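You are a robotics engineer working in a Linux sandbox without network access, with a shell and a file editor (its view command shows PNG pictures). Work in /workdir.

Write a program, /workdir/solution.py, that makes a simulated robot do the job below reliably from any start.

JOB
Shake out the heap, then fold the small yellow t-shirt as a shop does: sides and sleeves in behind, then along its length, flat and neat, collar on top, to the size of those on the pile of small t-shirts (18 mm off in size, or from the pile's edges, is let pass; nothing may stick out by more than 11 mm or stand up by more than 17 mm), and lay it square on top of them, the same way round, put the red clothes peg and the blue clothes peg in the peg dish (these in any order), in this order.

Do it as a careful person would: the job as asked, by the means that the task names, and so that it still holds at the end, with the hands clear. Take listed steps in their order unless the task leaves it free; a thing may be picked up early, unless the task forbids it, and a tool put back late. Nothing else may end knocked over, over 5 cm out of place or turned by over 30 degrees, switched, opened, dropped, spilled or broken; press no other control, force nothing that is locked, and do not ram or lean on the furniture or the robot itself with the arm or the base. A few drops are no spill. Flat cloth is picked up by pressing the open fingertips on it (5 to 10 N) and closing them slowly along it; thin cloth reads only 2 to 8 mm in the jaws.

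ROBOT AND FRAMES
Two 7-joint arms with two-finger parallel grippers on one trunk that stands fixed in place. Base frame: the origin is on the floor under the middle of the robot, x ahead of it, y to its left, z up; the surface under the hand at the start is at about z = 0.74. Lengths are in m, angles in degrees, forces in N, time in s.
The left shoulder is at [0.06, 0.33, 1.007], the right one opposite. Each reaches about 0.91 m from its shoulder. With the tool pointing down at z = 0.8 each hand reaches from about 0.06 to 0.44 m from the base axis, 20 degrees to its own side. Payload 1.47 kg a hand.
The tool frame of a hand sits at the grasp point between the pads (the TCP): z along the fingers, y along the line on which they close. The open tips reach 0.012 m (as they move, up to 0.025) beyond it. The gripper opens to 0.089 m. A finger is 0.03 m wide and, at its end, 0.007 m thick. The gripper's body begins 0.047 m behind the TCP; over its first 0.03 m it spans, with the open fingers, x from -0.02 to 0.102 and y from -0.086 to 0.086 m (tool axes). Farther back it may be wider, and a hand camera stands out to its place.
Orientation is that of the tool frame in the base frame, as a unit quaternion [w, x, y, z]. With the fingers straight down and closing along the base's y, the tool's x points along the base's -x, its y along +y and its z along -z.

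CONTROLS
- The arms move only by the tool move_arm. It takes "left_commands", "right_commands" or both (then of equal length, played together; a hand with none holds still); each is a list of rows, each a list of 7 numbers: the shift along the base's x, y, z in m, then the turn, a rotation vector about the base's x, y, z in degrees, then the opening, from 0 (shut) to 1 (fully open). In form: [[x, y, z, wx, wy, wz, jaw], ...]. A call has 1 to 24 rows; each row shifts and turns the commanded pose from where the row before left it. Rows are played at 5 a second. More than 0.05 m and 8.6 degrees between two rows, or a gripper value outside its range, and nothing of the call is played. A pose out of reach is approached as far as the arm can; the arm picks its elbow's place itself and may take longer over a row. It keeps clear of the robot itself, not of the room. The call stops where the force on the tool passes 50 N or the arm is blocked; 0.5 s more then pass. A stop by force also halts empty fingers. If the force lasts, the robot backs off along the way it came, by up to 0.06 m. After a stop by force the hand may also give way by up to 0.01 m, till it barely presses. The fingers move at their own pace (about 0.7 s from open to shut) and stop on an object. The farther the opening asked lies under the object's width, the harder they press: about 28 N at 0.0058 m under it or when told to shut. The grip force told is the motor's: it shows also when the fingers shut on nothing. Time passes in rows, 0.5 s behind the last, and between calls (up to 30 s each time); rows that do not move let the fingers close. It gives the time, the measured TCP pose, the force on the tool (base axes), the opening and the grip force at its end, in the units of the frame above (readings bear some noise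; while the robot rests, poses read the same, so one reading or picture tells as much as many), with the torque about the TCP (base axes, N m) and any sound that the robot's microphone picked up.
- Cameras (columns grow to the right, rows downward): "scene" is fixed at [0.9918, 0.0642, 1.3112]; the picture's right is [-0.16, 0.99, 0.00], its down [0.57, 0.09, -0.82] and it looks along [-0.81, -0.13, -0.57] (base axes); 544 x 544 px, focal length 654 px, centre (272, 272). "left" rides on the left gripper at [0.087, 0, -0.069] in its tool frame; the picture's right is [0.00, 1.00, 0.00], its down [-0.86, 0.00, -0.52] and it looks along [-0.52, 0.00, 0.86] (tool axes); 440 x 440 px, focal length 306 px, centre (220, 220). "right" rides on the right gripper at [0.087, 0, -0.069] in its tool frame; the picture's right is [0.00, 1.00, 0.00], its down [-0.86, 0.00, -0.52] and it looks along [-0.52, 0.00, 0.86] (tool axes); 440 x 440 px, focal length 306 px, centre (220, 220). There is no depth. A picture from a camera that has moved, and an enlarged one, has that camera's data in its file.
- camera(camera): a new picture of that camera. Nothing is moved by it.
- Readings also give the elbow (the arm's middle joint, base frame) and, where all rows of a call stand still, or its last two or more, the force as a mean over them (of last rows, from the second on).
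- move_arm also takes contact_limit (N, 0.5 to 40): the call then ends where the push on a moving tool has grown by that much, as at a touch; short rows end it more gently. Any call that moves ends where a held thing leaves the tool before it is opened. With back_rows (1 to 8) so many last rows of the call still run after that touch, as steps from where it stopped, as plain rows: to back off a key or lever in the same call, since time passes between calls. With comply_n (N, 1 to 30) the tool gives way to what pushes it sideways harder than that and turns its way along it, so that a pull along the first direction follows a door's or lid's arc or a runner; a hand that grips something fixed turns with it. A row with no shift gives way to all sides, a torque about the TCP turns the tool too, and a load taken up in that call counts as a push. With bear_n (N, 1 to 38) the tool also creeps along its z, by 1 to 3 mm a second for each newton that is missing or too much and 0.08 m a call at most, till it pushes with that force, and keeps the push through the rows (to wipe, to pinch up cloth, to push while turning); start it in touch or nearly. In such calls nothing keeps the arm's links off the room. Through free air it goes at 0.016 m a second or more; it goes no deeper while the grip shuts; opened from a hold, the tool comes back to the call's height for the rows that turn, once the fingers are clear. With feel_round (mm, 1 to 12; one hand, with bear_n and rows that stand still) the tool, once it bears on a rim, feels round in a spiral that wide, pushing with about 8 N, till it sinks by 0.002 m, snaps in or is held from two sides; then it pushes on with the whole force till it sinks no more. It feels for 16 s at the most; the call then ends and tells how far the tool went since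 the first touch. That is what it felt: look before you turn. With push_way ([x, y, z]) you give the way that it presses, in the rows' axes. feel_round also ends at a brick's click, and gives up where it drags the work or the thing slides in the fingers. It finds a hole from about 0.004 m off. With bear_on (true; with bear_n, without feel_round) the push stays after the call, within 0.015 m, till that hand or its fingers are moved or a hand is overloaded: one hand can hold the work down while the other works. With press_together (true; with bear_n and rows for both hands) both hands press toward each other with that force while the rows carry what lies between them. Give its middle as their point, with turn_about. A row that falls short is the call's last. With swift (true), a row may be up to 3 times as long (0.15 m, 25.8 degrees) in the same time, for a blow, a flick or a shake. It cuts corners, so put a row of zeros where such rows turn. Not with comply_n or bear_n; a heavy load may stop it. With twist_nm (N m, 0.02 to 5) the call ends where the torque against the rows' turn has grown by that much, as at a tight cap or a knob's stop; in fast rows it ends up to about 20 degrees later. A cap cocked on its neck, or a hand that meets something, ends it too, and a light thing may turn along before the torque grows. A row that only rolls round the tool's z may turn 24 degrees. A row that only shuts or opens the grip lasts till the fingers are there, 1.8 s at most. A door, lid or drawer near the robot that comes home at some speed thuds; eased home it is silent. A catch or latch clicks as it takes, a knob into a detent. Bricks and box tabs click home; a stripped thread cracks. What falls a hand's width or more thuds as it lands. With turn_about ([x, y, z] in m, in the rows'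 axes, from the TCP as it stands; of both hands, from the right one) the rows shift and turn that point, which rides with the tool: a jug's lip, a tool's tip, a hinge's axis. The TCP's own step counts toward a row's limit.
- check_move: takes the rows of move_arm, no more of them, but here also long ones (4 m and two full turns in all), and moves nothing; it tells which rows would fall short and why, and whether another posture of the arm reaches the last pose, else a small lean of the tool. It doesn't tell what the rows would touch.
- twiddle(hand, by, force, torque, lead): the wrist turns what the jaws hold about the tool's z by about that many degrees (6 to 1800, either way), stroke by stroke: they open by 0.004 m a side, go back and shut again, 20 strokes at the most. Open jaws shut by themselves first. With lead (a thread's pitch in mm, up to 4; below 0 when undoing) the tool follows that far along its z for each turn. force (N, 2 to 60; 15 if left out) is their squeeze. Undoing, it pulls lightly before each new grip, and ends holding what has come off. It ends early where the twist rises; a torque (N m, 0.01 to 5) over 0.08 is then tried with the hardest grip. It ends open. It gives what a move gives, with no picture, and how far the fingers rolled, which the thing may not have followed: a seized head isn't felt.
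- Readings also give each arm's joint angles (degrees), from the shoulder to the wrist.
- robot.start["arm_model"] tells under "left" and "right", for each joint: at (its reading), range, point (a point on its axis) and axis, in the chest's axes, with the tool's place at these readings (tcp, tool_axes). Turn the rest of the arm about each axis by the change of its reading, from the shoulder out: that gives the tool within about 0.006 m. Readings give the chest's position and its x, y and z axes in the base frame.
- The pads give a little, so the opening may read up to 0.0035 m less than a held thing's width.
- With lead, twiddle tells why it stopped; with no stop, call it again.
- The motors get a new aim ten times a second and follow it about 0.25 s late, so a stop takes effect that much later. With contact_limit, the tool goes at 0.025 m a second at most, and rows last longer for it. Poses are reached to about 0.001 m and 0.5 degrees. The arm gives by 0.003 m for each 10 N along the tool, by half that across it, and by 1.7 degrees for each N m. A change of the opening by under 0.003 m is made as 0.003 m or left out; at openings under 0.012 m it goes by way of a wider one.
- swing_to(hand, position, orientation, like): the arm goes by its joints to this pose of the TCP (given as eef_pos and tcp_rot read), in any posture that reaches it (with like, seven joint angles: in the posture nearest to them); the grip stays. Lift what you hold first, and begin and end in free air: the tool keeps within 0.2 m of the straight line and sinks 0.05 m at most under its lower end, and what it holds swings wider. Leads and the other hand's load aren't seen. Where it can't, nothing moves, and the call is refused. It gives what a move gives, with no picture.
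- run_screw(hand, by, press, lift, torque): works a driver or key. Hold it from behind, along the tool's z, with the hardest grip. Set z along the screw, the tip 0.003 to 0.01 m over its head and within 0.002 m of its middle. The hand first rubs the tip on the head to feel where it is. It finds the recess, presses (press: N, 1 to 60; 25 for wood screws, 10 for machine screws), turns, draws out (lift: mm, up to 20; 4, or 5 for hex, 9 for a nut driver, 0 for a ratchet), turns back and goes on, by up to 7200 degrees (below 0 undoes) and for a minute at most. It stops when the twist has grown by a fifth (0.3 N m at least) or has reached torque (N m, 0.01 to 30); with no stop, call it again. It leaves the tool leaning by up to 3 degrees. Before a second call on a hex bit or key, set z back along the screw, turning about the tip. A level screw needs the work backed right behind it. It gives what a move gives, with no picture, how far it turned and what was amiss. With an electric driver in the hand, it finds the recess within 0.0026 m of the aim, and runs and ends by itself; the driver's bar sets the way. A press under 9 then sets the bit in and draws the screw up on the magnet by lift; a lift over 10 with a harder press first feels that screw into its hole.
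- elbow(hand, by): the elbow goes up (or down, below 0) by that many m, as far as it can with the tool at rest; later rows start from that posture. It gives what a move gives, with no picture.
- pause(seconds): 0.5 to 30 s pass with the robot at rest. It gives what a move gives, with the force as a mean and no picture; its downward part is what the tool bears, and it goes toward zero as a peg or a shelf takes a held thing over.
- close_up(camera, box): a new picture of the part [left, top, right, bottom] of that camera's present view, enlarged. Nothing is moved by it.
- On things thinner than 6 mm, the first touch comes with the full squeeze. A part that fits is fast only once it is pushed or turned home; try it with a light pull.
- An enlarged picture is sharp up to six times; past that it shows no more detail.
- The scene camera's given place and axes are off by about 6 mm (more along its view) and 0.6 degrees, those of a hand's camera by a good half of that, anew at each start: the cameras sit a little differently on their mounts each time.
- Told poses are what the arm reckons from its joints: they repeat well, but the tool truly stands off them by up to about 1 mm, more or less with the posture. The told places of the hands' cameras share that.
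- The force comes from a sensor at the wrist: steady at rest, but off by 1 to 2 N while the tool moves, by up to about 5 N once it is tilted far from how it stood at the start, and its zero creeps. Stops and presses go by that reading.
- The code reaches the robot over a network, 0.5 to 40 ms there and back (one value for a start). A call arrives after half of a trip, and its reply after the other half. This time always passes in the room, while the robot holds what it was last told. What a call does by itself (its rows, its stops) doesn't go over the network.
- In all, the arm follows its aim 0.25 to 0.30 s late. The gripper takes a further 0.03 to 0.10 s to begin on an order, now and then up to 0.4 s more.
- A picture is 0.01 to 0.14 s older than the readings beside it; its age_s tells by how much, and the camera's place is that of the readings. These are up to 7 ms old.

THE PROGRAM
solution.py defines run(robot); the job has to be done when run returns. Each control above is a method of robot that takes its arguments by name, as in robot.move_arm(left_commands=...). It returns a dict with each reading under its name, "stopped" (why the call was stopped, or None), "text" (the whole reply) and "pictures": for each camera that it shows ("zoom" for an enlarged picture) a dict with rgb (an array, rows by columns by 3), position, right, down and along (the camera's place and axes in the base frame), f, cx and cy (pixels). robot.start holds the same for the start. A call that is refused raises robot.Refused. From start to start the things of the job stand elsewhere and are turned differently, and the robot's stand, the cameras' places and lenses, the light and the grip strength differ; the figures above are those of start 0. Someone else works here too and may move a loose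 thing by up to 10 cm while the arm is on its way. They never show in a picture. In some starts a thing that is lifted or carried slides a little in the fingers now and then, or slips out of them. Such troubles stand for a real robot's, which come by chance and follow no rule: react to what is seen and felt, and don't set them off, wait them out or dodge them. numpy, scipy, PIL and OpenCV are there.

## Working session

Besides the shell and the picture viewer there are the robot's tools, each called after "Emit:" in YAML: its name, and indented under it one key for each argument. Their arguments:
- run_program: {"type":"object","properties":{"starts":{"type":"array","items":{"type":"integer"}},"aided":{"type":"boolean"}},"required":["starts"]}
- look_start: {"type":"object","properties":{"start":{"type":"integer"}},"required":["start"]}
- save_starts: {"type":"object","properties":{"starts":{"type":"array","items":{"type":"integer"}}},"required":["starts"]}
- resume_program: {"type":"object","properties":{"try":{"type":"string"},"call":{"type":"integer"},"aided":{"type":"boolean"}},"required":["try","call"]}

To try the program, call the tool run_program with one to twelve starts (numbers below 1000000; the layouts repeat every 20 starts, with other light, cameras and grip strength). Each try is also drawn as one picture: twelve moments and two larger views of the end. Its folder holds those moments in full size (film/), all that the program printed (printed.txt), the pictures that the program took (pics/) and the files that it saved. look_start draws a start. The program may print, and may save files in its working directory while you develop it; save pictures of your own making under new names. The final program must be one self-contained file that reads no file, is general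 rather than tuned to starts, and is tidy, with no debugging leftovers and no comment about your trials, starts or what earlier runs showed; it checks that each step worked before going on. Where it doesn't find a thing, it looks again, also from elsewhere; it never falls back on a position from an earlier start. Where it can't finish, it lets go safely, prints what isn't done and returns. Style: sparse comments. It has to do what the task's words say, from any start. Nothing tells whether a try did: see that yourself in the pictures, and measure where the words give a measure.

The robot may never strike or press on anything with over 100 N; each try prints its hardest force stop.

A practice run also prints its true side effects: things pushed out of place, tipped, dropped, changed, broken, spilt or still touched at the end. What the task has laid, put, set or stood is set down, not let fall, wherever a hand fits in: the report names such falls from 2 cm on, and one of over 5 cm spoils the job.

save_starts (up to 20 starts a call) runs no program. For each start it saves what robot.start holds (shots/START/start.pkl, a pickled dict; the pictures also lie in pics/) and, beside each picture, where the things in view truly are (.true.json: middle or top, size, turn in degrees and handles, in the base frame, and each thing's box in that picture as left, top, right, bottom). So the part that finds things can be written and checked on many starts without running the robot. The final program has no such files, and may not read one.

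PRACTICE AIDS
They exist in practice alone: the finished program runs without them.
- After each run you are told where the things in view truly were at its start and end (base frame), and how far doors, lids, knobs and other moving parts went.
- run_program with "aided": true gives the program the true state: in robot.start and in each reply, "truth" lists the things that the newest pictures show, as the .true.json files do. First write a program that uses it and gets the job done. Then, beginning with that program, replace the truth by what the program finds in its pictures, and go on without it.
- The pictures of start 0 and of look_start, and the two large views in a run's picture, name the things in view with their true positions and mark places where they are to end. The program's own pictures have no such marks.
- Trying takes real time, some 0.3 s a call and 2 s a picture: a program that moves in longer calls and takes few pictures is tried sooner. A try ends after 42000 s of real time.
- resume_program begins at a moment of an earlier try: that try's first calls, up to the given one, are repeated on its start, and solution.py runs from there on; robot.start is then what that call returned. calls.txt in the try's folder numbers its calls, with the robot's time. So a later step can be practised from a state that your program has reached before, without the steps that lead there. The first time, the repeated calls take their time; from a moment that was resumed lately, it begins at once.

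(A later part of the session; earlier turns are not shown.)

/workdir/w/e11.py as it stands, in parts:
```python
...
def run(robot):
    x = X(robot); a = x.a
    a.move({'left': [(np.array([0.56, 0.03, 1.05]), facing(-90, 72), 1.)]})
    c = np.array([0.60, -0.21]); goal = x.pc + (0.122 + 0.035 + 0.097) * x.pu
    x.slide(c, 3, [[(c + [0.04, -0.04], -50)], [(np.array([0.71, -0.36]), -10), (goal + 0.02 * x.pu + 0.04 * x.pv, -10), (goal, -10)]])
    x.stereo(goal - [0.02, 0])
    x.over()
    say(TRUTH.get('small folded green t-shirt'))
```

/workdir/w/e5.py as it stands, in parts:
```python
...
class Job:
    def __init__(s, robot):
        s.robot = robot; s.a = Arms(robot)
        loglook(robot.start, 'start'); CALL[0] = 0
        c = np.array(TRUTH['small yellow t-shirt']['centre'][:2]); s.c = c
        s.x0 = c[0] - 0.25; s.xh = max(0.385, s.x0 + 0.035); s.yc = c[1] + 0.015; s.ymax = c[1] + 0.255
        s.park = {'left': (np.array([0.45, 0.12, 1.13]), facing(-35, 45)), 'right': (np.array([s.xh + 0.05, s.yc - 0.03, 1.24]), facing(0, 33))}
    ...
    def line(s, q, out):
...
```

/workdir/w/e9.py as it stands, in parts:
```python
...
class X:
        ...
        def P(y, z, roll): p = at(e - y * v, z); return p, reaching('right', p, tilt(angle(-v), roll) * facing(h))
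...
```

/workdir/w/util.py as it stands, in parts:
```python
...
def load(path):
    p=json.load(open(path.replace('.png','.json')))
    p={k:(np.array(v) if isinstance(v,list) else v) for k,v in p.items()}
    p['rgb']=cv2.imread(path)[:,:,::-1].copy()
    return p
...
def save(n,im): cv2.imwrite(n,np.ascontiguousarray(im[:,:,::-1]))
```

View /workdir/w/a.png

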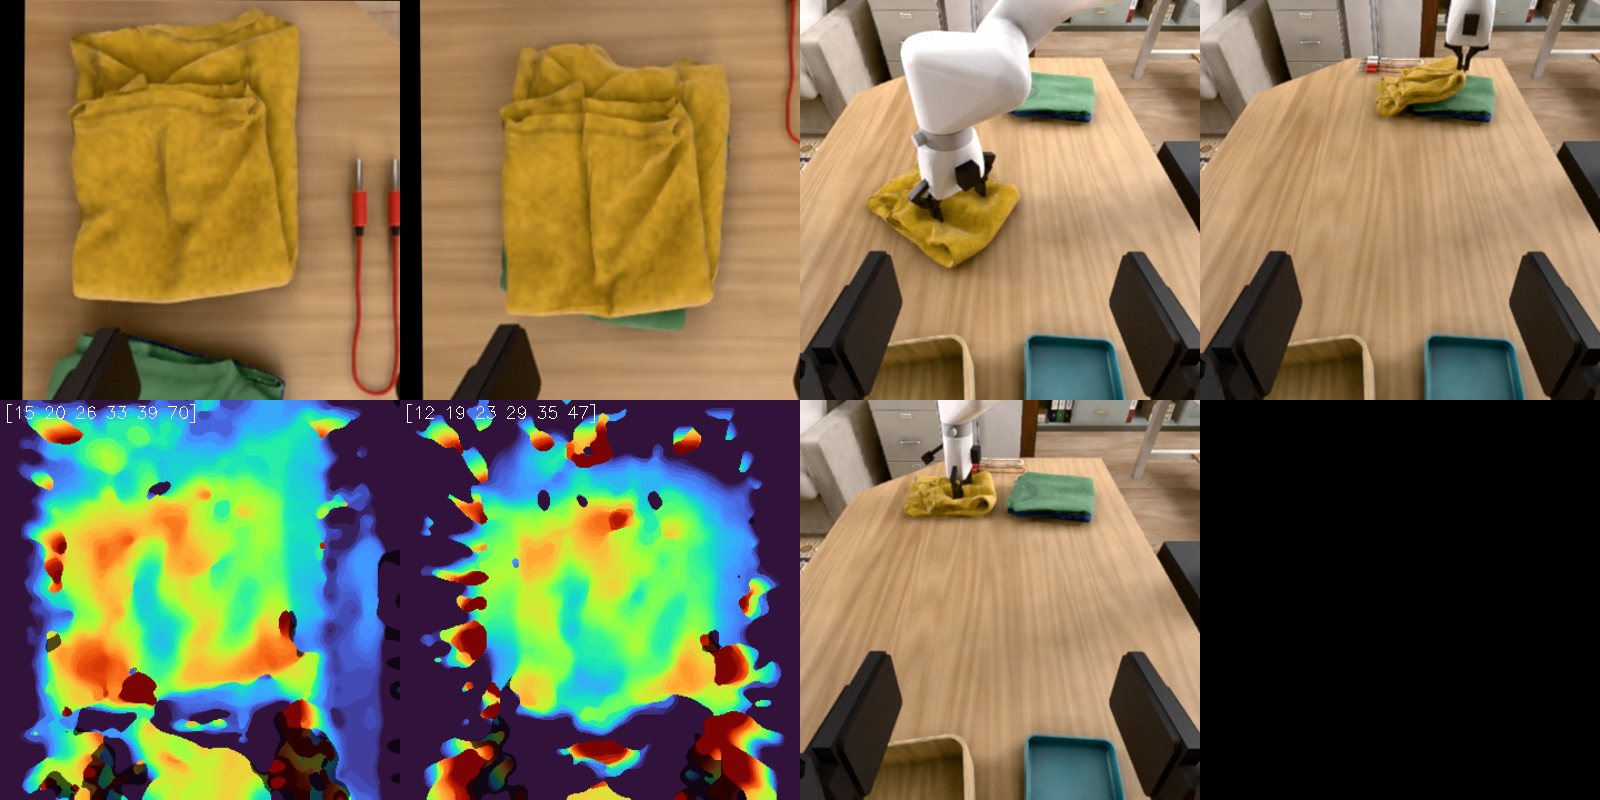

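```bash
cd /workdir; cat w/rv.py w/util.py; grep -n "look" runs/008_start2/log.txt | head -40; cut -c1-150 runs/008_start2/log.txt | grep -v truth | head -100
```

```text
import sys; sys.path.insert(0,'/workdir/w')
from util import *
import re
def looks(d):
    fs=sorted(f for f in glob.glob(d+'/pics/*.png') if not os.path.basename(f).startswith('000'))
    L=open(d+'/log.txt').read().split('\n'); out=[]; tag='start'
    for i,l in enumerate(L):
        m=re.match(r'#(\d+) look (\w+)',l)
        if m and m[2]!='start':
            t=eval(L[i+1].split('truth ')[1]) if 'truth {' in L[i+1] else None
            out.append((int(m[1]),m[2],t,tag))
        m=re.match(r'#(\d+) \[.*?\] ([\w.]+)',l)
        if m: tag=m[2]
    return [(f,)+o for f,o in zip(fs,out)]
def tile(f,n,cam,t,tag,size,box,name='',marks=True):
    p=load(f); res=(box[1]-box[0])/size
    if cam!='right': im=cv2.resize(p['rgb'],(size,size),interpolation=cv2.INTER_AREA)
    else:
        if 'transfer' in tag or 'place' in tag:
            c=p['position']; box=(c[0]-0.2,c[0]+0.3,c[1]-0.22,c[1]+0.28); res=0.5/size; z=0.78
        else: z=0.745
        im=ortho(p,*box,res,z)[:size,:size].copy()
        if t and marks:
            for nm,q in zip(['H1','H2','S1','S2','N'],t['own_corners']+[t['neck']]):
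                uv=(int((box[3]-q[1])/res),int((box[1]-q[0])/res)); cv2.circle(im,uv,2,(255,0,255),-1); cv2.putText(im,nm,(uv[0]+3,uv[1]),0,0.35,(255,0,255),1)
    cv2.putText(im,f"{name} #{n} {tag.split('.')[0]} {(t['lies_open'],t['top_z']) if t else ''}",(4,14),0,0.42,(0,0,255),1)
    return im
if __name__=='__main__':
    run=sys.argv[1]; size=int(sys.argv[3]); sel=eval(sys.argv[4]); rows=[]; W=float(sys.argv[5]) if len(sys.argv)>5 else 0.64
    for s in sys.argv[2].split(','):
        d=f'/workdir/runs/{run}_start{s}' if run!='-' else f'/workdir/runs/{s}'; ls=looks(d)
        c=load(next(l for l in ls if l[2]=='right')[0])['position']; cx=c[0]+0.12; cy=c[1]+0.04
        box=(cx-W/2,cx+W/2,cy-W/2,cy+W/2)
        rows.append([tile(*l,size,box,s) for i,l in enumerate(ls) if sel(i,l)])
    n=max(map(len,rows))
    save('/workdir/w/a.png',np.vstack([np.hstack(r+[r[0]*0]*(n-len(r))) for r in rows]))
import numpy as np, cv2, json, pickle, glob, os
def load(path):
    p=json.load(open(path.replace('.png','.json')))
    p={k:(np.array(v) if isinstance(v,list) else v) for k,v in p.items()}
    p['rgb']=cv2.imread(path)[:,:,::-1].copy()
    return p
def project(p,P):
    d=np.asarray(P,float)-p['position']
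    z=d@p['along']
    return np.stack([p['cx']+p['f']*(d@p['right'])/z,p['cy']+p['f']*(d@p['down'])/z],-1),z
def ortho(p,x0,x1,y0,y1,res=0.002,z=0.74):
    xs=np.arange(x1,x0,-res); ys=np.arange(y1,y0,-res)
    X,Y=np.meshgrid(xs,ys,indexing='ij')
    uv,d=project(p,np.stack([X,Y,np.full_like(X,z)],-1))
    uv[d<0.02]=-10
    return cv2.remap(p['rgb'],(uv[...,0]-0.5).astype('f4'),(uv[...,1]-0.5).astype('f4'),cv2.INTER_CUBIC)
def grid(im,x0,x1,y0,y1,res):
    im=im.copy()
    for x in np.arange(np.ceil(x0*10)/10,x1,0.1):
        r=int((x1-x)/res); cv2.line(im,(0,r),(8,r),(0,255,255),1); cv2.putText(im,f'{x:.1f}',(10,r+4),0,0.4,(0,255,255),1)
        for y in np.arange(np.ceil(y0*10)/10,y1,0.1):
            cv2.circle(im,(int((y1-y)/res),r),1,(0,255,255),-1)
    for y in np.arange(np.ceil(y0*10)/10,y1,0.1):
        c=int((y1-y)/res); cv2.putText(im,f'{y:.1f}',(c-12,12),0,0.4,(0,255,255),1)
    return im
def save(n,im): cv2.imwrite(n,np.ascontiguousarray(im[:,:,::-1]))
1:#1 look start
6:#3 look right
18:#14 look right
27:#20 look scene
33:#25 look right
47:#36 look scene
53:#41 look right
67:#52 look scene
73:#57 look right
86:#64 look right
101:#71 look right
116:#78 look right
127:#83 look scene
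129:#84 look left
135:#87 look scene
137:#88 look left
145:#92 look right
147:#93 look scene
#1 look start
S 90 1 1 25 2
#1 [4.0s/11] swing r:[ 0.422 -0.311  1.26 ] F[-0.3 -0.1 -0.3] w0.0888 J[  7 -40  -1 115  -4  72   6] 
#2 [6.6s/19] swing l:[0.436 0.13  1.147] F[ 0.7 -0.6 -0.8] w0.0888 J[-18 -49  30 139  52  51 -45] 
#3 look right
#4 [9.0s/29] line.pinch r:[ 0.469 -0.391  0.837] F[-0.2  0.   0. ] w0.0447 J[-14   2   6 139  -1  39  64] 
#5 [10.2s/60] line.pinch r:[ 0.469 -0.392  0.766] F[0.1 0.2 1.5] w0.0451 J[-14  12   5 141  -2  27  64] 
#6 [13.5s/219] line.pinch r:[ 0.468 -0.392  0.793] F[0.3 0.  0. ] w0.0063 J[-14   8   5 141  -1  32  64] 
#7 [14.6s/275] line.carry r:[ 0.469 -0.391  0.965] F[0.  0.3 0.1] w0.0063 J[-13 -11   5 129   1  62  62] 
#8 [16.3s/345] line.carry r:[ 0.551 -0.341  1.38 ] F[-0.8  0.1 -0.6] w0.0063 J[-3 -2  2 60  0 89 -1] 
#9 [18.8s/432] line.shake r:[ 0.553 -0.341  1.379] F[-0.1  0.2 -0.6] w0.0063 J[-3 -2  2 61  0 88 -1] 
#10 [20.1s/483] line.carry r:[ 0.777 -0.452  1.317] F[ 0.  -0.5  0.3] w0.0063 J[ -9  20  -2  62   2  41 -11] 
#11 [23.3s/621] line.carry r:[ 0.406 -0.101  0.773] F[ 0.4 -0.1  1.5] w0.0063 J[ 18  12  15 140  -7  29  39] 
#12 [24.8s/680] line.release r:[ 0.406 -0.101  0.844] F[-0.3  0.3  0.2] w0.0265 J[ 17   1  17 138  -1  41  34] 
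#13 [26.5s/703] line.home r:[ 0.421 -0.312  1.26 ] F[-1.1  0.2  0. ] w0.0888 J[  9 -40  -2 115  -5  72   7] 
#14 look right
#15 [28.4s/711] spread.pinch l:[ 0.405 -0.108  0.836] F[-0.2  0.   0.1] w0.0397 J[-79 -43 120 103  43  60 -28] r:[ 0.616 -0.379  0.835] F[0.3 0.  0.2]
#16 [29.6s/758] spread.pinch l:[ 0.406 -0.109  0.77 ] F[-1.5  0.7  7.1] w0.0399 J[-82 -49 126 104  49  54 -31] r:[ 0.618 -0.379  0.771] F[0.3 1.  6.6]
#17 [32.1s/952] spread.pinch l:[ 0.405 -0.107  0.796] F[ 0.3 -0.2 -0.3] w0.0036 J[-80 -46 123 104  47  56 -30] r:[ 0.615 -0.381  0.795] F[ 0.3  0.3 -0
travel 0.32
#18 [33.9s/1058] spread.both.carry l:[ 0.326 -0.183  1.145] F[ 1.1 -1.9 -0.5] w0.0036 J[-76 -31 113  64  31  96 -25] r:[ 0.455 -0.574  1.144] F[-0.3  
span 0.40590672289190693 2.023319277023255
#19 [36.0s/1189] spread.shake l:[ 0.327 -0.183  1.145] F[ 0.9 -1.7 -0.3] w0.0036 J[-76 -31 113  63  31  96 -25] r:[ 0.455 -0.574  1.146] F[-0.7  1.8 -
#20 look scene
#21 [37.1s/1247] spread.both.carry l:[ 0.328 -0.188  1.094] F[ 0.2 -1.3  0. ] w0.0036 J[-81 -36 117  63  32  98 -26] r:[ 0.454 -0.573  1.094] F[-0.5  
#22 [39.5s/1374] spread.both.carry l:[ 0.629 -0.088  0.777] F[ 0.  -1.7  0.4] w0.0036 J[-118  -67  131   62   50   64  -57] r:[ 0.756 -0.472  0.777] F
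#23 [41.4s/1453] spread.release l:[ 0.63  -0.086  0.847] F[ 0.3  0.1 -0.1] w0.0269 J[-118  -62  128   61   48   70  -55] r:[ 0.755 -0.474  0.847] F[ 0
#24 [44.2s/1472] spread.home l:[0.437 0.129 1.148] F[ 0.6 -0.6 -0.8] w0.0888 J[-24 -52  33 138  57  55 -48] r:[ 0.424 -0.311  1.258] F[-0.3  0.2 -0.3]
#25 look right
#26 [46.9s/1482] hemlay.spread.pinch l:[ 0.391 -0.223  0.835] F[0. 0. 0.] w0.0397 J[-85 -58 122  76  49  72 -35] r:[ 0.483 -0.52   0.838] F[-0.2  0.1 
#27 [48.0s/1504] hemlay.spread.pinch l:[ 0.392 -0.224  0.767] F[-0.3  0.2  1.3] w0.0397 J[-86 -64 125  77  53  66 -36] r:[ 0.485 -0.522  0.766] F[0.1 
#28 [50.7s/1605] hemlay.spread.pinch l:[ 0.391 -0.224  0.795] F[ 0.2  0.  -0.1] w0.0032 J[-85 -61 123  77  52  68 -36] r:[ 0.485 -0.521  0.796] F[-0.2
travel 0.43
#29 [53.8s/1712] hemlay.spread.both.carry l:[ 0.667 -0.135  1.235] F[ 0.9 -0.7 -1.1] w0.0032 J[-109  -43  113   55   56   53  -67] r:[ 0.687 -0.394  1
#30 [54.5s/1734] hemlay.spread.both.carry l:[ 0.666 -0.126  1.235] F[ 0.8 -0.5 -0.9] w0.0032 J[-107  -42  112   58   56   52  -68] r:[ 0.69  -0.402  1
#31 [56.0s/1781] hemlay.spread.both.carry l:[ 0.666 -0.117  1.236] F[ 1.  -0.4 -1.3] w0.0032 J[-106  -40  111   60   56   52  -69] r:[ 0.688 -0.409  1
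#32 [56.8s/1803] hemlay.spread.both.carry l:[ 0.664 -0.111  1.236] F[ 0.7 -0.7 -1.1] w0.0032 J[-108  -41  111   57   54   56  -67] r:[ 0.689 -0.417  1
#33 [57.6s/1823] hemlay.spread.both.carry l:[ 0.665 -0.103  1.236] F[ 1.  -0.7 -1. ] w0.0032 J[-108  -40  111   58   54   57  -69] r:[ 0.689 -0.425  1
#34 [58.5s/1849] hemlay.spread.both.carry l:[ 0.664 -0.096  1.236] F[ 0.8 -1.3 -1.2] w0.0032 J[-106  -39  110   61   53   55  -70] r:[ 0.69  -0.432  1
span 0.33000000000000007 0.4802942358017772
#35 [60.8s/1913] hemlay.spread.shake l:[ 0.664 -0.095  1.237] F[ 0.8 -1.6 -1. ] w0.0032 J[-106  -38  111   62   52   54  -69] r:[ 0.69  -0.432  1.241]
#36 look scene
#37 [62.0s/1952] hemlay.spread.both.carry l:[ 0.787 -0.086  1.183] F[ 0.1 -2.1  0.1] w0.0032 J[-123  -53  123   53   70   29  -85] r:[ 0.814 -0.424  1
#38 [65.7s/2092] hemlay.spread.both.carry l:[ 0.381 -0.126  0.773] F[ 0.1 -0.8 -0.1] w0.0032 J[-77 -51 123 104  52  56 -60] r:[ 0.402 -0.455  0.771] F
#39 [68.0s/2145] hemlay.spread.release l:[ 0.38  -0.126  0.844] F[-0.1  0.  -0.2] w0.0265 J[-73 -45 116 103  45  63 -56] r:[ 0.403 -0.455  0.843] F[ 0
#40 [70.6s/2155] hemlay.spread.home l:[0.437 0.129 1.148] F[ 0.6 -0.4 -1. ] w0.0888 J[-23 -51  33 138  57  54 -48] r:[ 0.421 -0.311  1.26 ] F[ 0.  -0.
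#41 look right
#42 [72.2s/2161] hemlay.spread.pinch l:[ 0.367 -0.133  0.837] F[ 0.9 -0.8  0.1] w0.0397 J[-73 -44 118 103  44  62 -53] r:[ 0.397 -0.455  0.836] F[0.6 
#43 [73.4s/2181] hemlay.spread.pinch l:[ 0.368 -0.132  0.766] F[-0.5  1.1  4.4] w0.0397 J[-76 -50 125 105  51  54 -58] r:[ 0.396 -0.455  0.766] F[-0.4
#44 [75.9s/2274] hemlay.spread.pinch l:[ 0.367 -0.132  0.794] F[0.3 0.  0.1] w0.0032 J[-75 -47 122 105  49  57 -56] r:[ 0.395 -0.456  0.795] F[0.3 0.8
travel 0.43
#45 [78.8s/2366] hemlay.spread.both.carry l:[ 0.667 -0.133  1.234] F[ 0.8 -0.5 -1.2] w0.0032 J[-109  -41  115   56   54   52  -66] r:[ 0.688 -0.394  1
#46 [80.3s/2407] hemlay.spread.both.carry l:[ 0.666 -0.126  1.236] F[ 0.9 -0.9 -1.1] w0.0032 J[-108  -40  114   58   53   52  -68] r:[ 0.69  -0.401  1
#47 [81.1s/2427] hemlay.spread.both.carry l:[ 0.666 -0.118  1.235] F[ 0.8 -0.8 -1.3] w0.0032 J[-107  -39  114   61   53   51  -69] r:[ 0.688 -0.409  1
#48 [82.0s/2451] hemlay.spread.both.carry l:[ 0.665 -0.111  1.236] F[ 0.7 -0.4 -1.2] w0.0032 J[-109  -40  114   57   52   56  -67] r:[ 0.689 -0.416  1
#49 [82.7s/2469] hemlay.spread.both.carry l:[ 0.665 -0.104  1.236] F[ 0.6 -0.6 -1.1] w0.0032 J[-109  -39  114   58   52   56  -68] r:[ 0.689 -0.425  1
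#50 [83.6s/2488] hemlay.spread.both.carry l:[ 0.664 -0.095  1.236] F[ 0.9 -1.1 -1.1] w0.0032 J[-106  -38  112   62   51   54  -69] r:[ 0.691 -0.432  1
span 0.33000000000000007 0.295781391390741
#51 [85.9s/2548] hemlay.spread.shake l:[ 0.664 -0.095  1.237] F[ 0.6 -0.9 -1.2] w0.0032 J[-107  -37  113   62   50   54  -69] r:[ 0.69  -0.432  1.24 ]
#52 look scene
#53 [87.9s/2597] hemlay.spread.both.carry l:[ 0.788 -0.086  1.179] F[ 1.1 -1.3 -1.4] w0.0032 J[-123  -52  126   54   69   27  -86] r:[ 0.814 -0.424  1
#54 [91.6s/2706] hemlay.spread.both.carry l:[ 0.38  -0.126  0.776] F[-0.1 -0.4 -0.2] w0.0032 J[-78 -49 124 104  50  56 -59] r:[ 0.401 -0.455  0.773] F
#55 [94.0s/2741] hemlay.spread.release l:[ 0.379 -0.126  0.847] F[ 0.  -0.2  0. ] w0.0273 J[-74 -44 117 103  44  62 -56] r:[ 0.402 -0.455  0.845] F[ 0
#56 [96.3s/2747] hemlay.spread.home l:[0.437 0.128 1.147] F[ 0.7 -0.7 -0.8] w0.0888 J[-22 -50  32 138  56  54 -47] r:[ 0.422 -0.312  1.259] F[0.  0.4 
#57 look right
#58 [100.4s/2761] side.pinch l:[ 0.355 -0.129  0.838] F[ 0.5 -0.7 -0.7] w0.0403 J[-44 -50 111 131  17  12  58] r:[ 0.753 -0.077  0.837] F[-0.1  0.4  0
#59 [101.8s/2783] side.pinch l:[ 0.357 -0.13   0.768] F[ 0.5 -0.6 -0.8] w0.0403 J[-52 -57 122 129  21   4  62] r:[ 0.753 -0.077  0.768] F[0.6 0.6 1.8]
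#60 [105.1s/2905] side.pinch l:[ 0.356 -0.131  0.782] F[ 0.5 -0.6 -0.9] w0.0027 J[-51 -55 120 129  20   6  61] r:[ 0.753 -0.077  0.784] F[-0.2  0.1 -0
side 1 [ 0.382 -0.296] [0.998 0.07 ] [ 0.373 -0.133] [ 0.757 -0.077] 0.08
#61 [107.4s/2993] side l:[ 0.359 -0.179  0.773] F[ 0.3 -0.6 -0.8] w0.0027 J[-57 -62 121 109  13  30  59] r:[ 0.757 -0.138  0.779] F[0.3 0.5 0.4] w0.00
#62 [109.7s/3050] side.release l:[ 0.362 -0.21   0.809] F[ 0.3 -0.4 -0.9] w0.0269 J[-59 -61 119 101  12  37  58] r:[ 0.759 -0.169  0.849] F[0.4 0.1 0.
     > left hand out of reach, approached as far as the arm can: row 5 (row 5: the arm would meet the other arm; short by 0.035 m and 0.0 degrees)
#63 [111.8s/3057] side.home l:[0.434 0.113 1.128] F[ 1.1 -1.1 -0.4] w0.0884 J[ 22 -39   6 144  15  31 -15] r:[ 0.435 -0.305  1.247] F[-1.1  0.1  2.5] 
     > the left forearm leant on something, up to 40 N
     > stops so far: 1
     > stopped in row 6 (left hand): the arm was blocked (forearm on something outside); the commanded pose is now the measured one
#64 look right
#65 [114.7s/3068] side.pinch l:[ 0.399 -0.398  0.839] F[ 0.4 -0.5 -0.9] w0.0399 J[-86 -70 135  60   8  31  54] r:[ 0.729 -0.442  0.833] F[0.2 0.4 0.4]
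     > stops so far: 1
#66 [115.9s/3089] side.pinch l:[ 0.398 -0.398  0.77 ] F[ 0.5 -1.   2.3] w0.0399 J[-88 -77 136  58   8  27  58] r:[ 0.727 -0.443  0.768] F[ 0.  -0.2  2
     > stops so far: 1
#67 [119.2s/3201] side.pinch l:[ 0.398 -0.397  0.781] F[ 0.8 -0.5 -0.6] w0.0036 J[-87 -75 136  59   8  27  57] r:[ 0.727 -0.443  0.781] F[0.  0.6 0.1]
     > stops so far: 1
side -1 [ 0.376 -0.217] [0.998 0.07 ] [ 0.413 -0.405] [ 0.727 -0.443] 0.0
#68 [122.3s/3299] side l:[ 0.386 -0.219  0.771] F[ 1.1 -0.6  0.2] w0.0036 J[-74 -56 137 120  14 -25  56] r:[ 0.71  -0.184  0.781] F[0.1 0.3 0. ] w0.00
     > stops so far: 1
#69 [124.7s/3357] side.release l:[ 0.384 -0.188  0.842] F[ 0.9 -0.6 -0.9] w0.0265 J[-68 -43 129 130   8 -22  54] r:[ 0.707 -0.153  0.851] F[0.4 0.  0.
     > stops so far: 1
#70 [127.5s/3365] side.home l:[0.438 0.13  1.147] F[ 0.8 -0.5 -0.7] w0.0888 J[ 14 -41  10 142  25  37 -26] r:[ 0.423 -0.311  1.26 ] F[ 0.1 -0.2  0.4] 
     > stops so far: 1
#71 look right
length -0.023860992764169087 0.4400200846105265 -0.006057202807095825
#72 [130.6s/3375] length.pinch l:[ 0.359 -0.156  0.837] F[ 0.4 -0.1 -0.2] w0.0403 J[-70 -51 113  99  51  66 121] r:[ 0.368 -0.291  0.837] F[ 0.1 -0.1 
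     > stops so far: 1
#73 [131.7s/3397] length.pinch l:[ 0.361 -0.156  0.769] F[0.  0.6 5.1] w0.0403 J[-73 -57 119 100  57  60 119] r:[ 0.37  -0.291  0.767] F[-0.1 -0.7  3.
     > stops so far: 1
#74 [134.3s/3484] length.pinch l:[ 0.359 -0.156  0.78 ] F[ 0.1  0.2 -0.4] w0.0023 J[-72 -56 118 100  56  62 119] r:[ 0.369 -0.291  0.781] F[0.2 0.3 0.
     > stops so far: 1
#75 [138.9s/3597] length.carry l:[ 0.671 -0.129  0.787] F[ 0.1 -0.2 -0.4] w0.0023 J[-117  -74  125   57   64   56  107] r:[ 0.686 -0.27   0.788] F[-0.
     > stops so far: 1
```

```bash
cd /workdir; python3 w/rv.py 008 0,1,2,5,9,14 300 "lambda i,l: l[2]=='right' and 'transfer' not in l[4] and 'length' not in l[4]" 0.72; cp w/a.png w/b.png;  python3 w/rv.py 008 4,7,10,12,16,19 300 "lambda i,l: l[2]=='right' and 'transfer' not in l[4] and 'length' not in l[4]" 0.72
```

```text
(no output)
```

View /workdir/w/b.png

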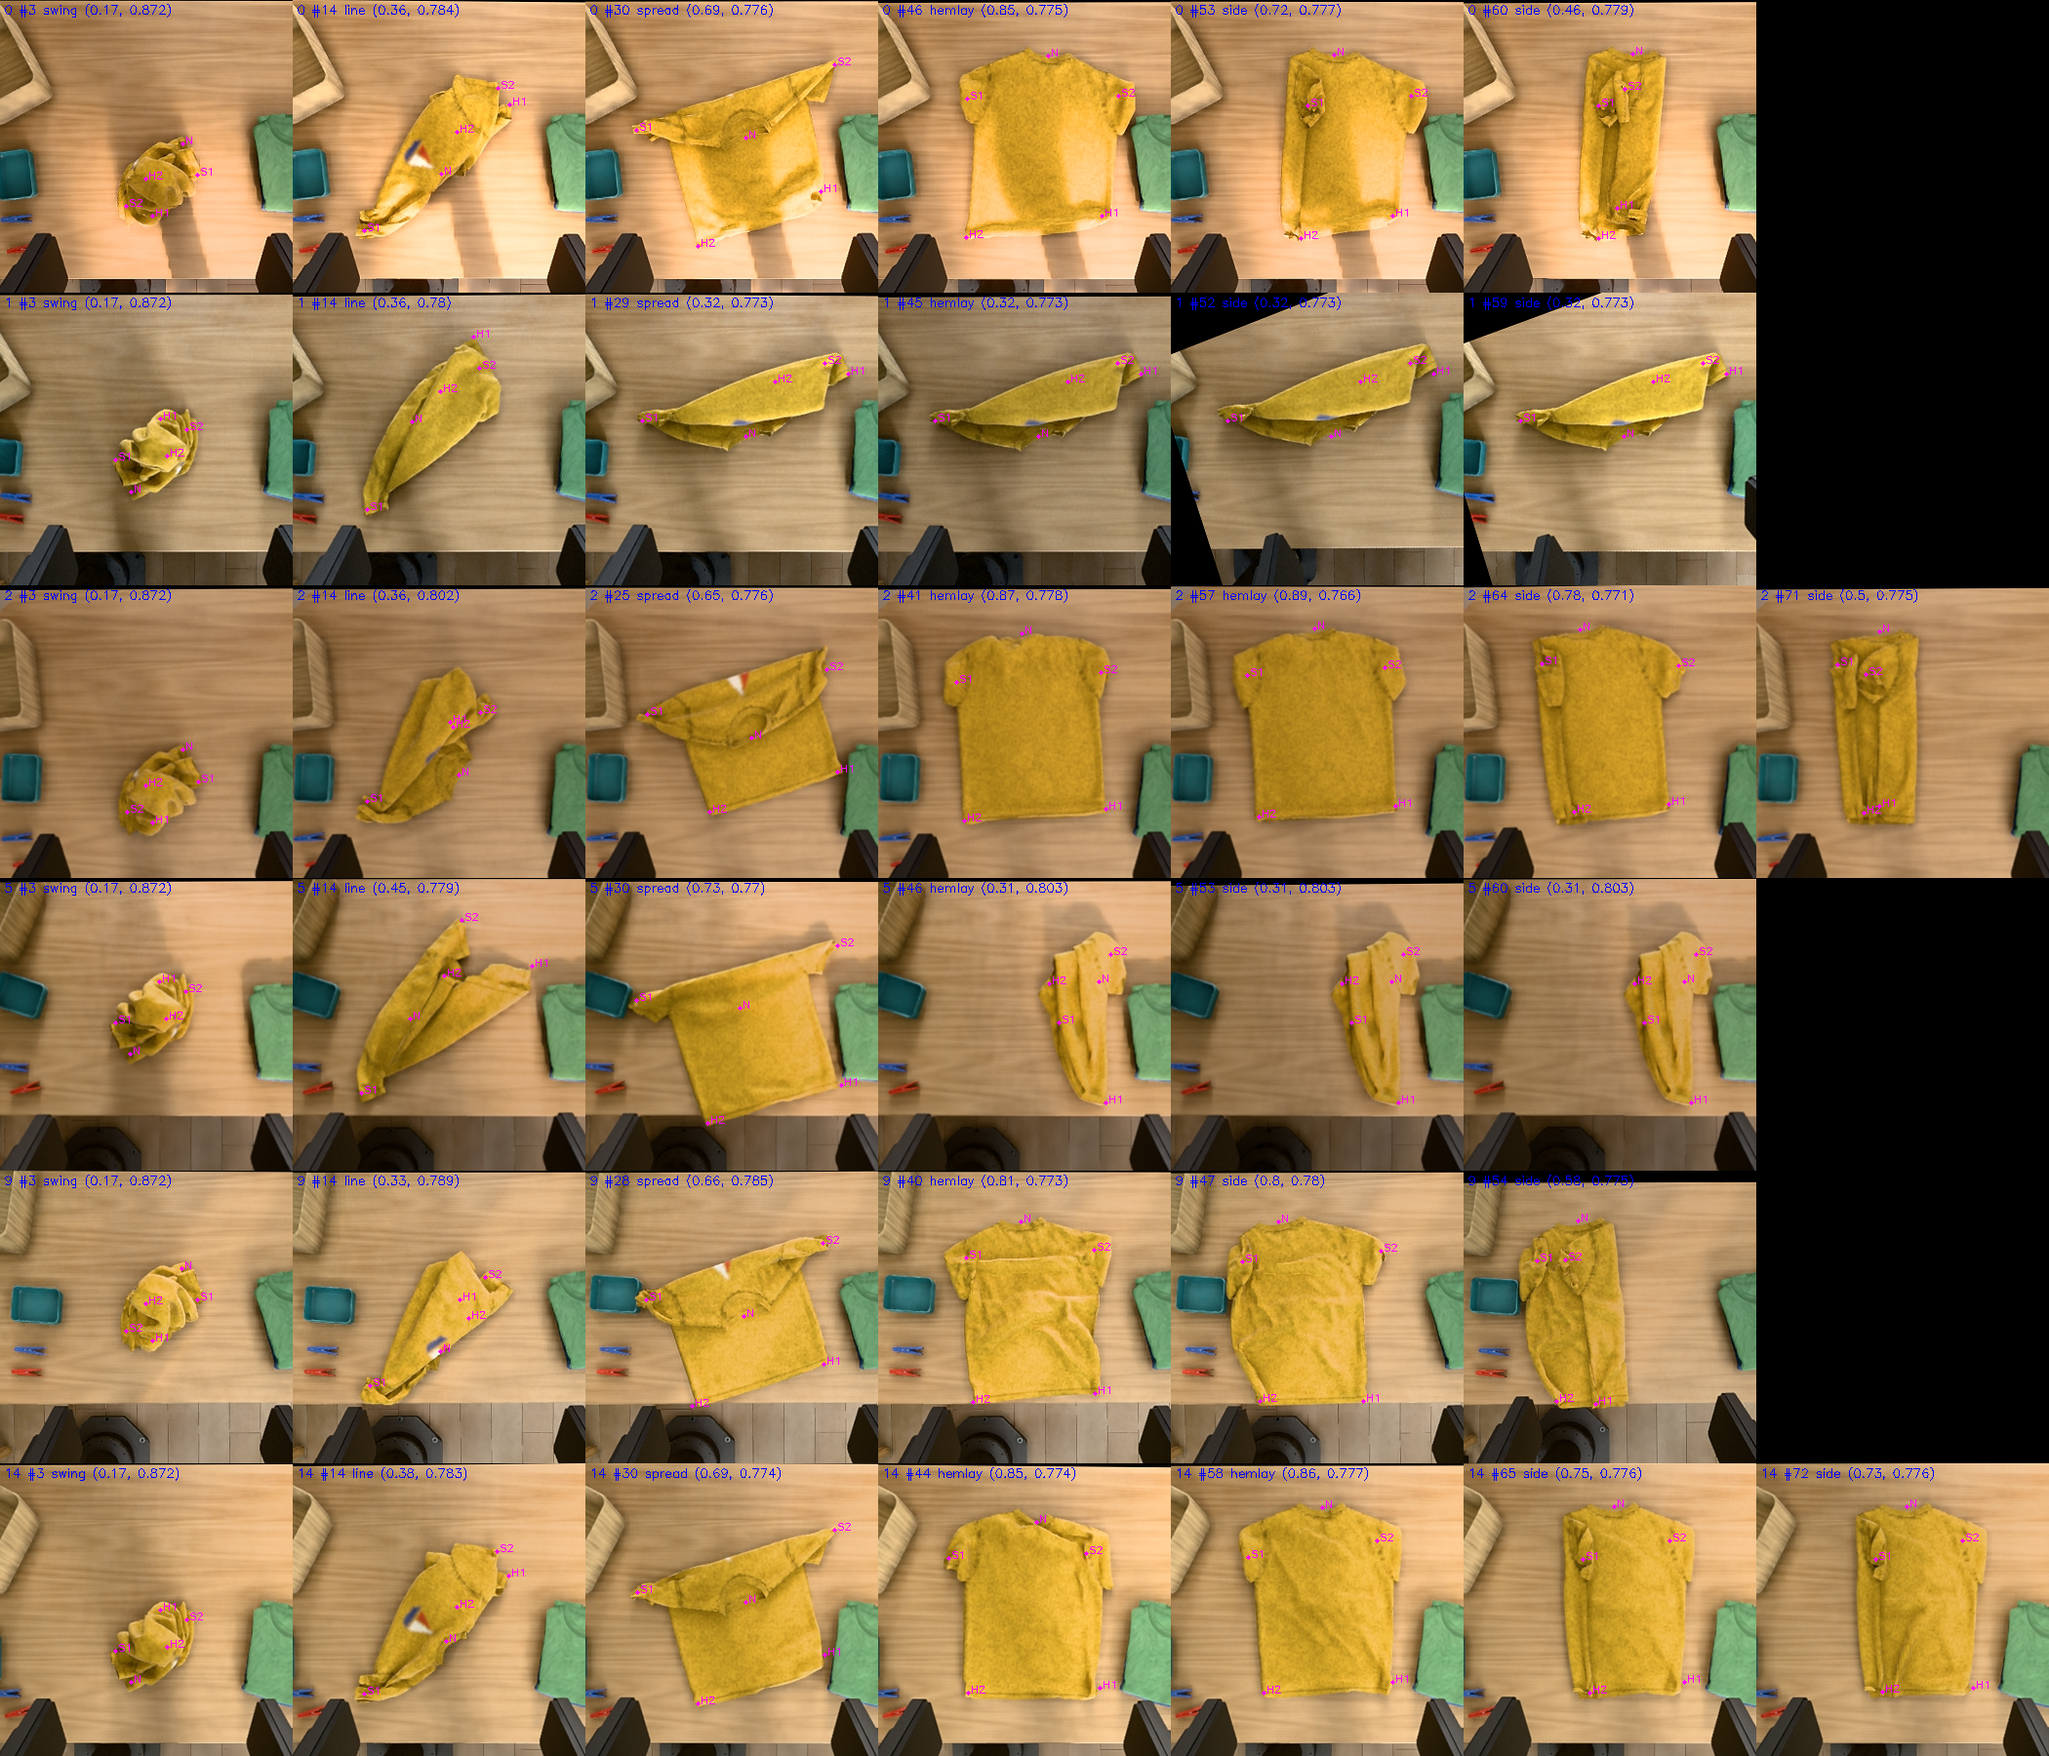

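View /workdir/w/a.png

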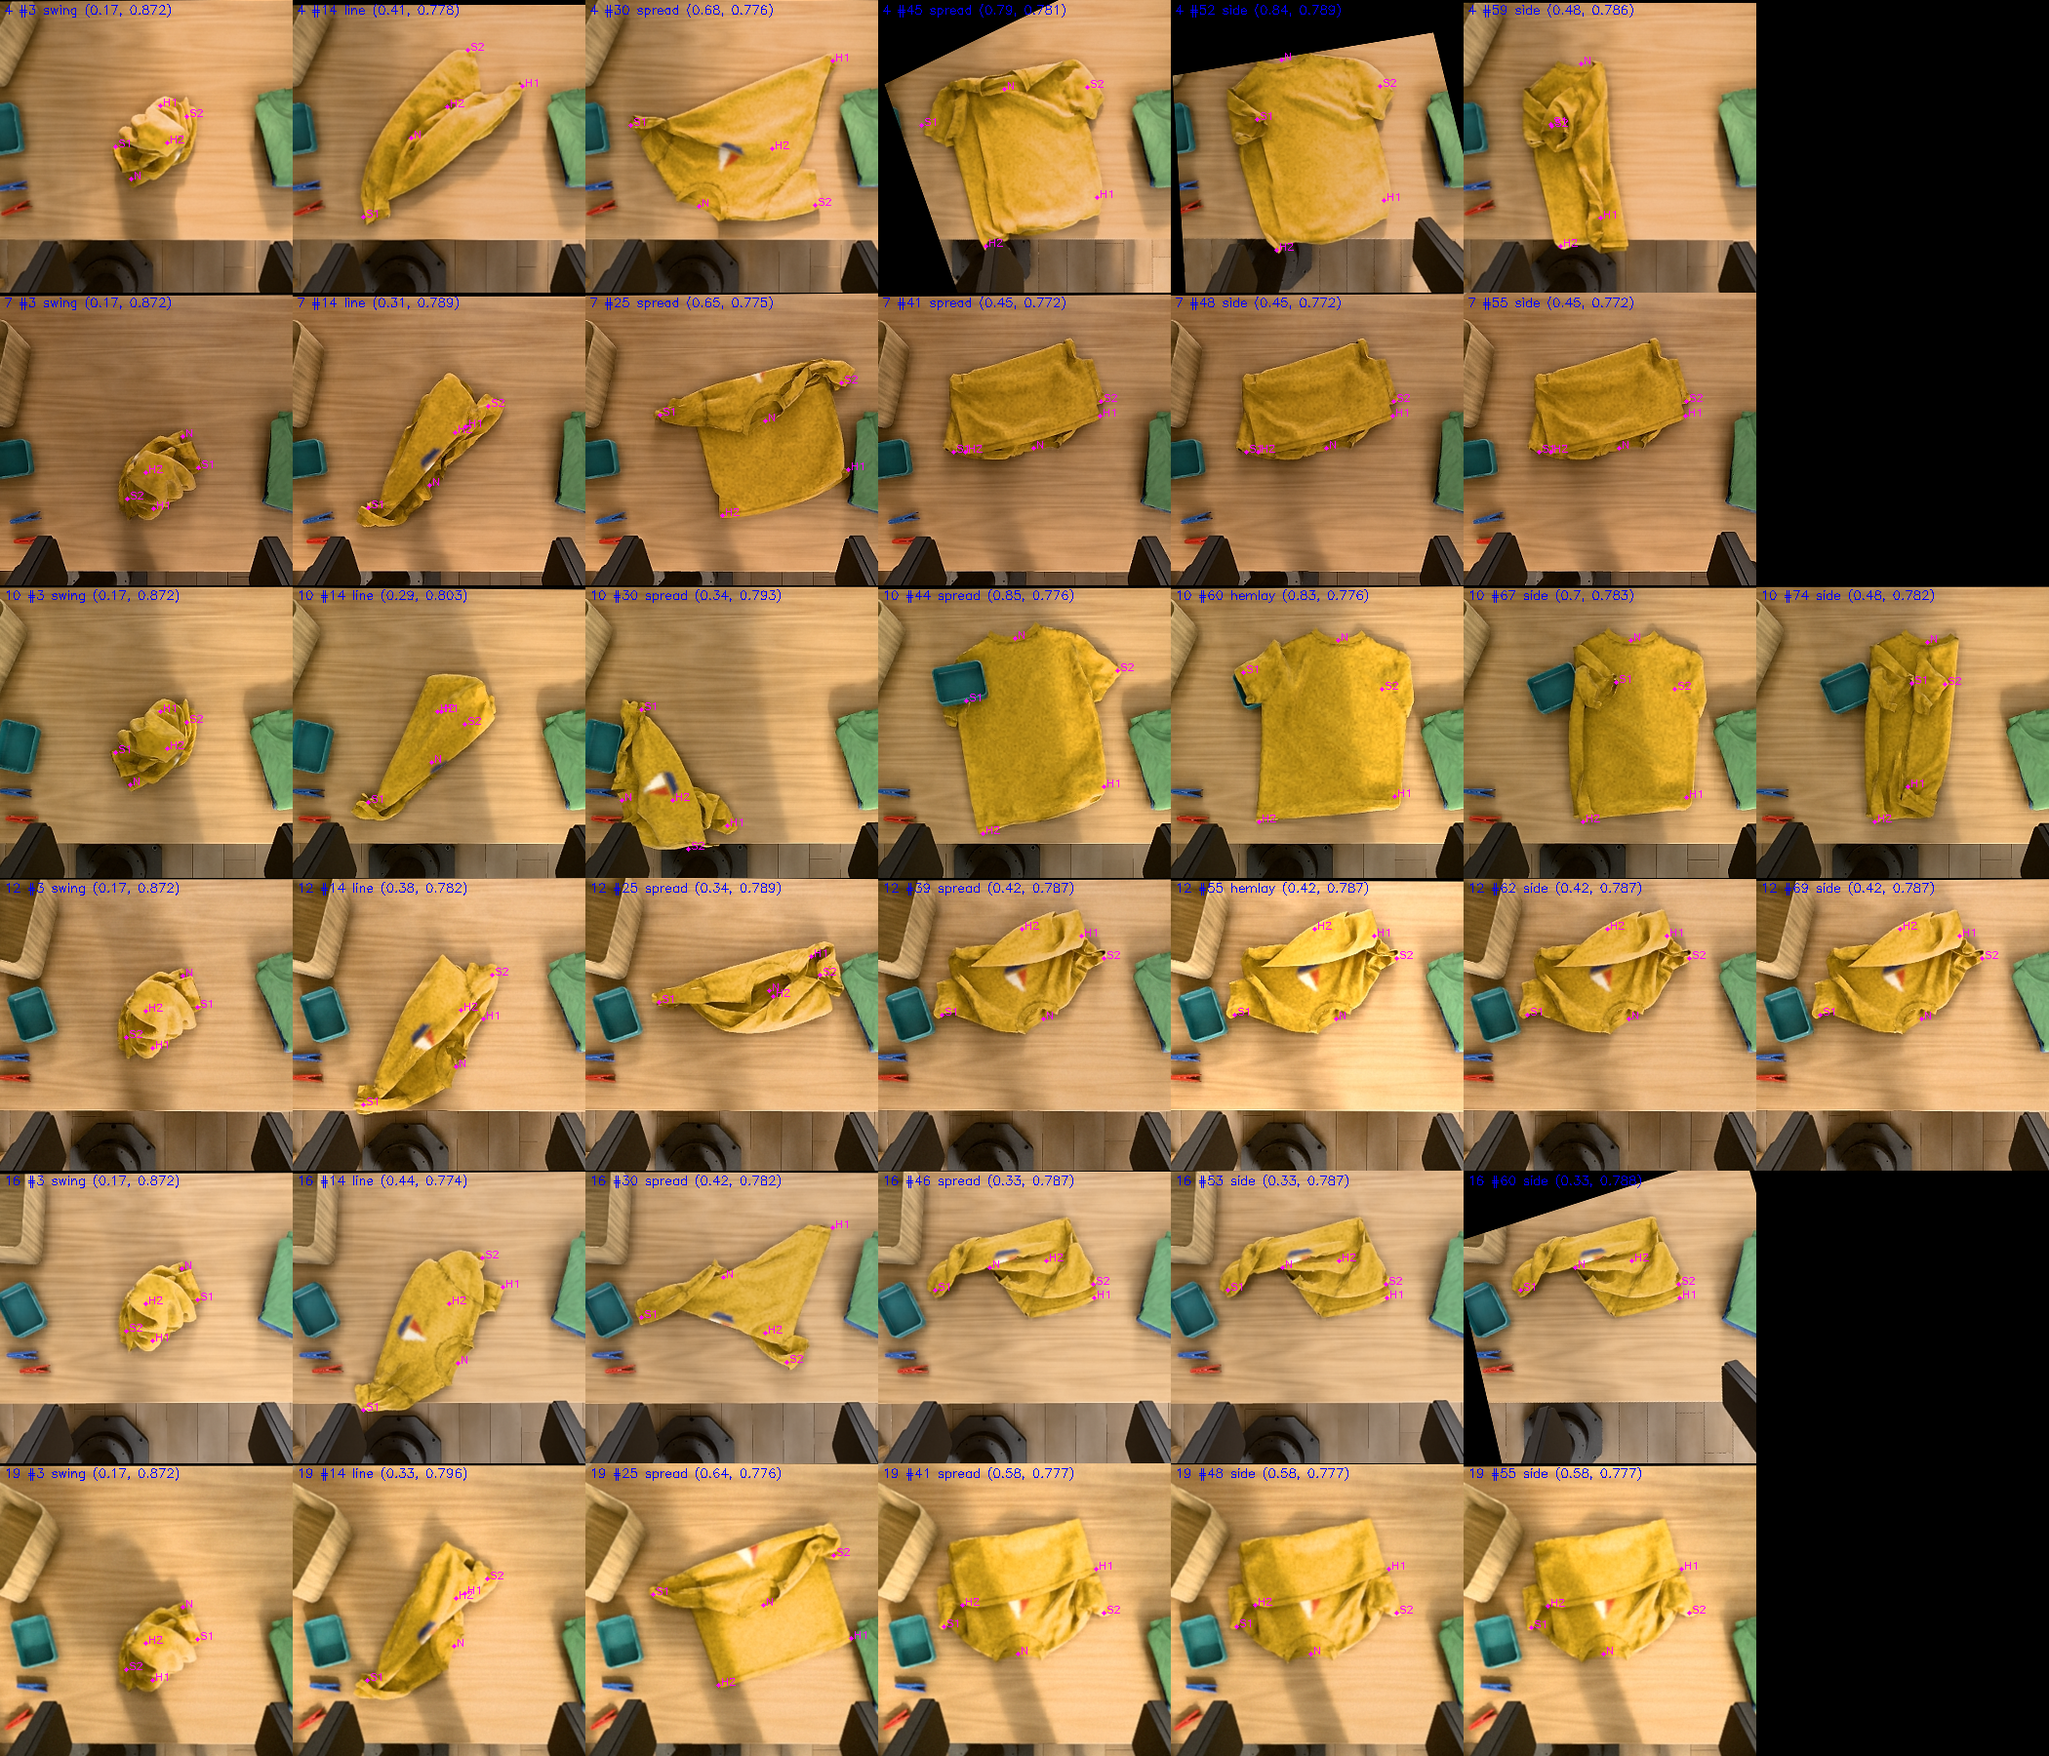

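```bash
cd /workdir; cat > /tmp/lay.py <<'EOF'
import json,glob,numpy as np,re,cv2,sys
sys.path.insert(0,'/workdir/w')
from util import *
L={}
for i in range(20):
    T={}
    for f in glob.glob(f'/workdir/shots/{i}/pics/*.true.json'):
        for t in json.load(open(f))['things']:
            if 'centre' in t: T[t['name']]=t
    L[i]=T
print({k:v.get('size') for k,v in L[0].items()})
for i,T in L.items():
    c=np.array(T['small yellow t-shirt']['centre'][:2])
    s=f'{i:2d} heap {c} '
    for k,n in (('small folded green t-shirt','G'),('peg dish','D'),('small linen hamper','H'),('red clothes peg','r'),('blue clothes peg','b')):
        if k in T: s+=f"{n}{np.round(np.array(T[k]['centre'][:2])-c,2)}{T[k]['yaw']:.0f} "
    print(s)
ims=[]
for i,T in L.items():
    im=np.full((330,400,3),255,'u1'); P=lambda p:(int((0.35-p[1])*300),int((1.15-p[0])*300))
    c=np.array(T['small yellow t-shirt']['centre'][:2])
    cv2.line(im,P((c[0]-0.25,0.35)),P((c[0]-0.25,-1)),(0,0,0),1)
    for k,t in T.items():
        if 'size' not in t or 'yellow' in k or 'yaw' not in t: continue
        a=np.radians(t['yaw']); u=np.array([np.cos(a),np.sin(a)]); v=np.array([-u[1],u[0]]); m=np.array(t['centre'][:2])
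        q=[P(m+sx*u*t['size'][0]/2+sy*v*t['size'][1]/2) for sx,sy in ((1,1),(1,-1),(-1,-1),(-1,1))]
        cv2.polylines(im,[np.array(q)],True,(0,120,0),1)
    cv2.circle(im,P(c),30,(200,160,0),1)
    for r in (0.72,0.86): cv2.circle(im,P((0.06,0.33)),int(r*300),(255,0,0),1); cv2.circle(im,P((0.06,-0.33)),int(r*300),(0,0,255),1)
    cv2.putText(im,str(i),(5,20),0,0.7,(0,0,0),2); ims.append(im)
save('/workdir/w/a.png',np.vstack([np.hstack(ims[i:i+5]) for i in range(0,20,5)]))
EOF
python3 /tmp/lay.py
```

```text
{'small yellow t-shirt': None, 'red clothes peg': [0.074, 0.018, 0.011], 'blue clothes peg': [0.074, 0.018, 0.011], 'peg dish': [0.085, 0.115, 0.028], 'small linen hamper': [0.165, 0.215, 0.09]}
 0 heap [ 0.487 -0.196] D[0.02 0.34]-83 H[0.27 0.37]-62 r[-0.16  0.33]-81 b[-0.09  0.34]-88 
 1 heap [ 0.543 -0.314] D[-0.01  0.39]175 r[-0.16  0.37]-100 b[-0.11  0.35]-97 
 2 heap [ 0.437 -0.296] G[-0.02 -0.34]-100 D[0.04 0.33]-93 H[0.26 0.37]-84 r[-0.17  0.32]-83 b[-0.11  0.35]-86 
 3 heap [ 0.593 -0.314] D[0.03 0.33]-65 r[-0.18  0.33]-105 b[-0.1   0.33]-105 
 4 heap [ 0.593 -0.264] G[ 0.01 -0.35]-79 D[0.03 0.38]-81 r[-0.17  0.35]-69 b[-0.11  0.36]-82 
 5 heap [ 0.643 -0.314] r[-0.18  0.32]-74 b[-0.12  0.35]-94 
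 6 heap [ 0.643 -0.314] D[-0.01  0.37]-107 r[-0.16  0.33]-107 b[-0.11  0.37]-78 
 7 heap [ 0.487 -0.296] D[0.04 0.36]-171 H[0.24 0.41]-103 r[-0.16  0.32]-88 b[-0.1   0.33]-77 
 8 heap [ 0.493 -0.264] D[-0.    0.31]-77 H[0.24 0.41]-100 r[-0.15  0.36]-96 b[-0.11  0.36]-92 
 9 heap [ 0.637 -0.296] D[0.01 0.3 ]-5 r[-0.16  0.33]-93 b[-0.1   0.32]-95 
10 heap [ 0.543 -0.214] D[-0.01  0.33]-103 r[-0.18  0.33]-95 b[-0.12  0.34]-95 
11 heap [ 0.643 -0.314] D[-0.02  0.35]-127 r[-0.18  0.33]-99 b[-0.12  0.34]-71 
12 heap [ 0.637 -0.246] D[-0.01  0.3 ]-71 r[-0.16  0.35]-91 b[-0.11  0.35]-90 
13 heap [ 0.443 -0.314] D[0.   0.36]-105 H[0.25 0.38]-77 r[-0.18  0.37]-111 b[-0.09  0.35]-92 
14 heap [ 0.493 -0.214] D[-0.03  0.42]91 H[0.25 0.4 ]-117 r[-0.17  0.33]-76 b[-0.12  0.37]-88 
15 heap [ 0.593 -0.314] D[-0.02  0.41]-153 H[0.17 0.4 ]-89 r[-0.17  0.34]-80 b[-0.11  0.33]-92 
16 heap [ 0.637 -0.296] D[-0.01  0.33]-64 r[-0.15  0.31]-85 b[-0.12  0.34]-90 
17 heap [ 0.437 -0.196] D[0.05 0.34]-115 H[0.26 0.34]-71 r[-0.15  0.31]-90 b[-0.12  0.32]-93 
18 heap [ 0.537 -0.296] D[0.   0.34]-91 r[-0.16  0.3 ]-69 b[-0.1   0.33]-85 
19 heap [ 0.487 -0.246] D[0.01 0.3 ]-75 r[-0.18  0.34]-56 b[-0.1   0.31]-95 
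```

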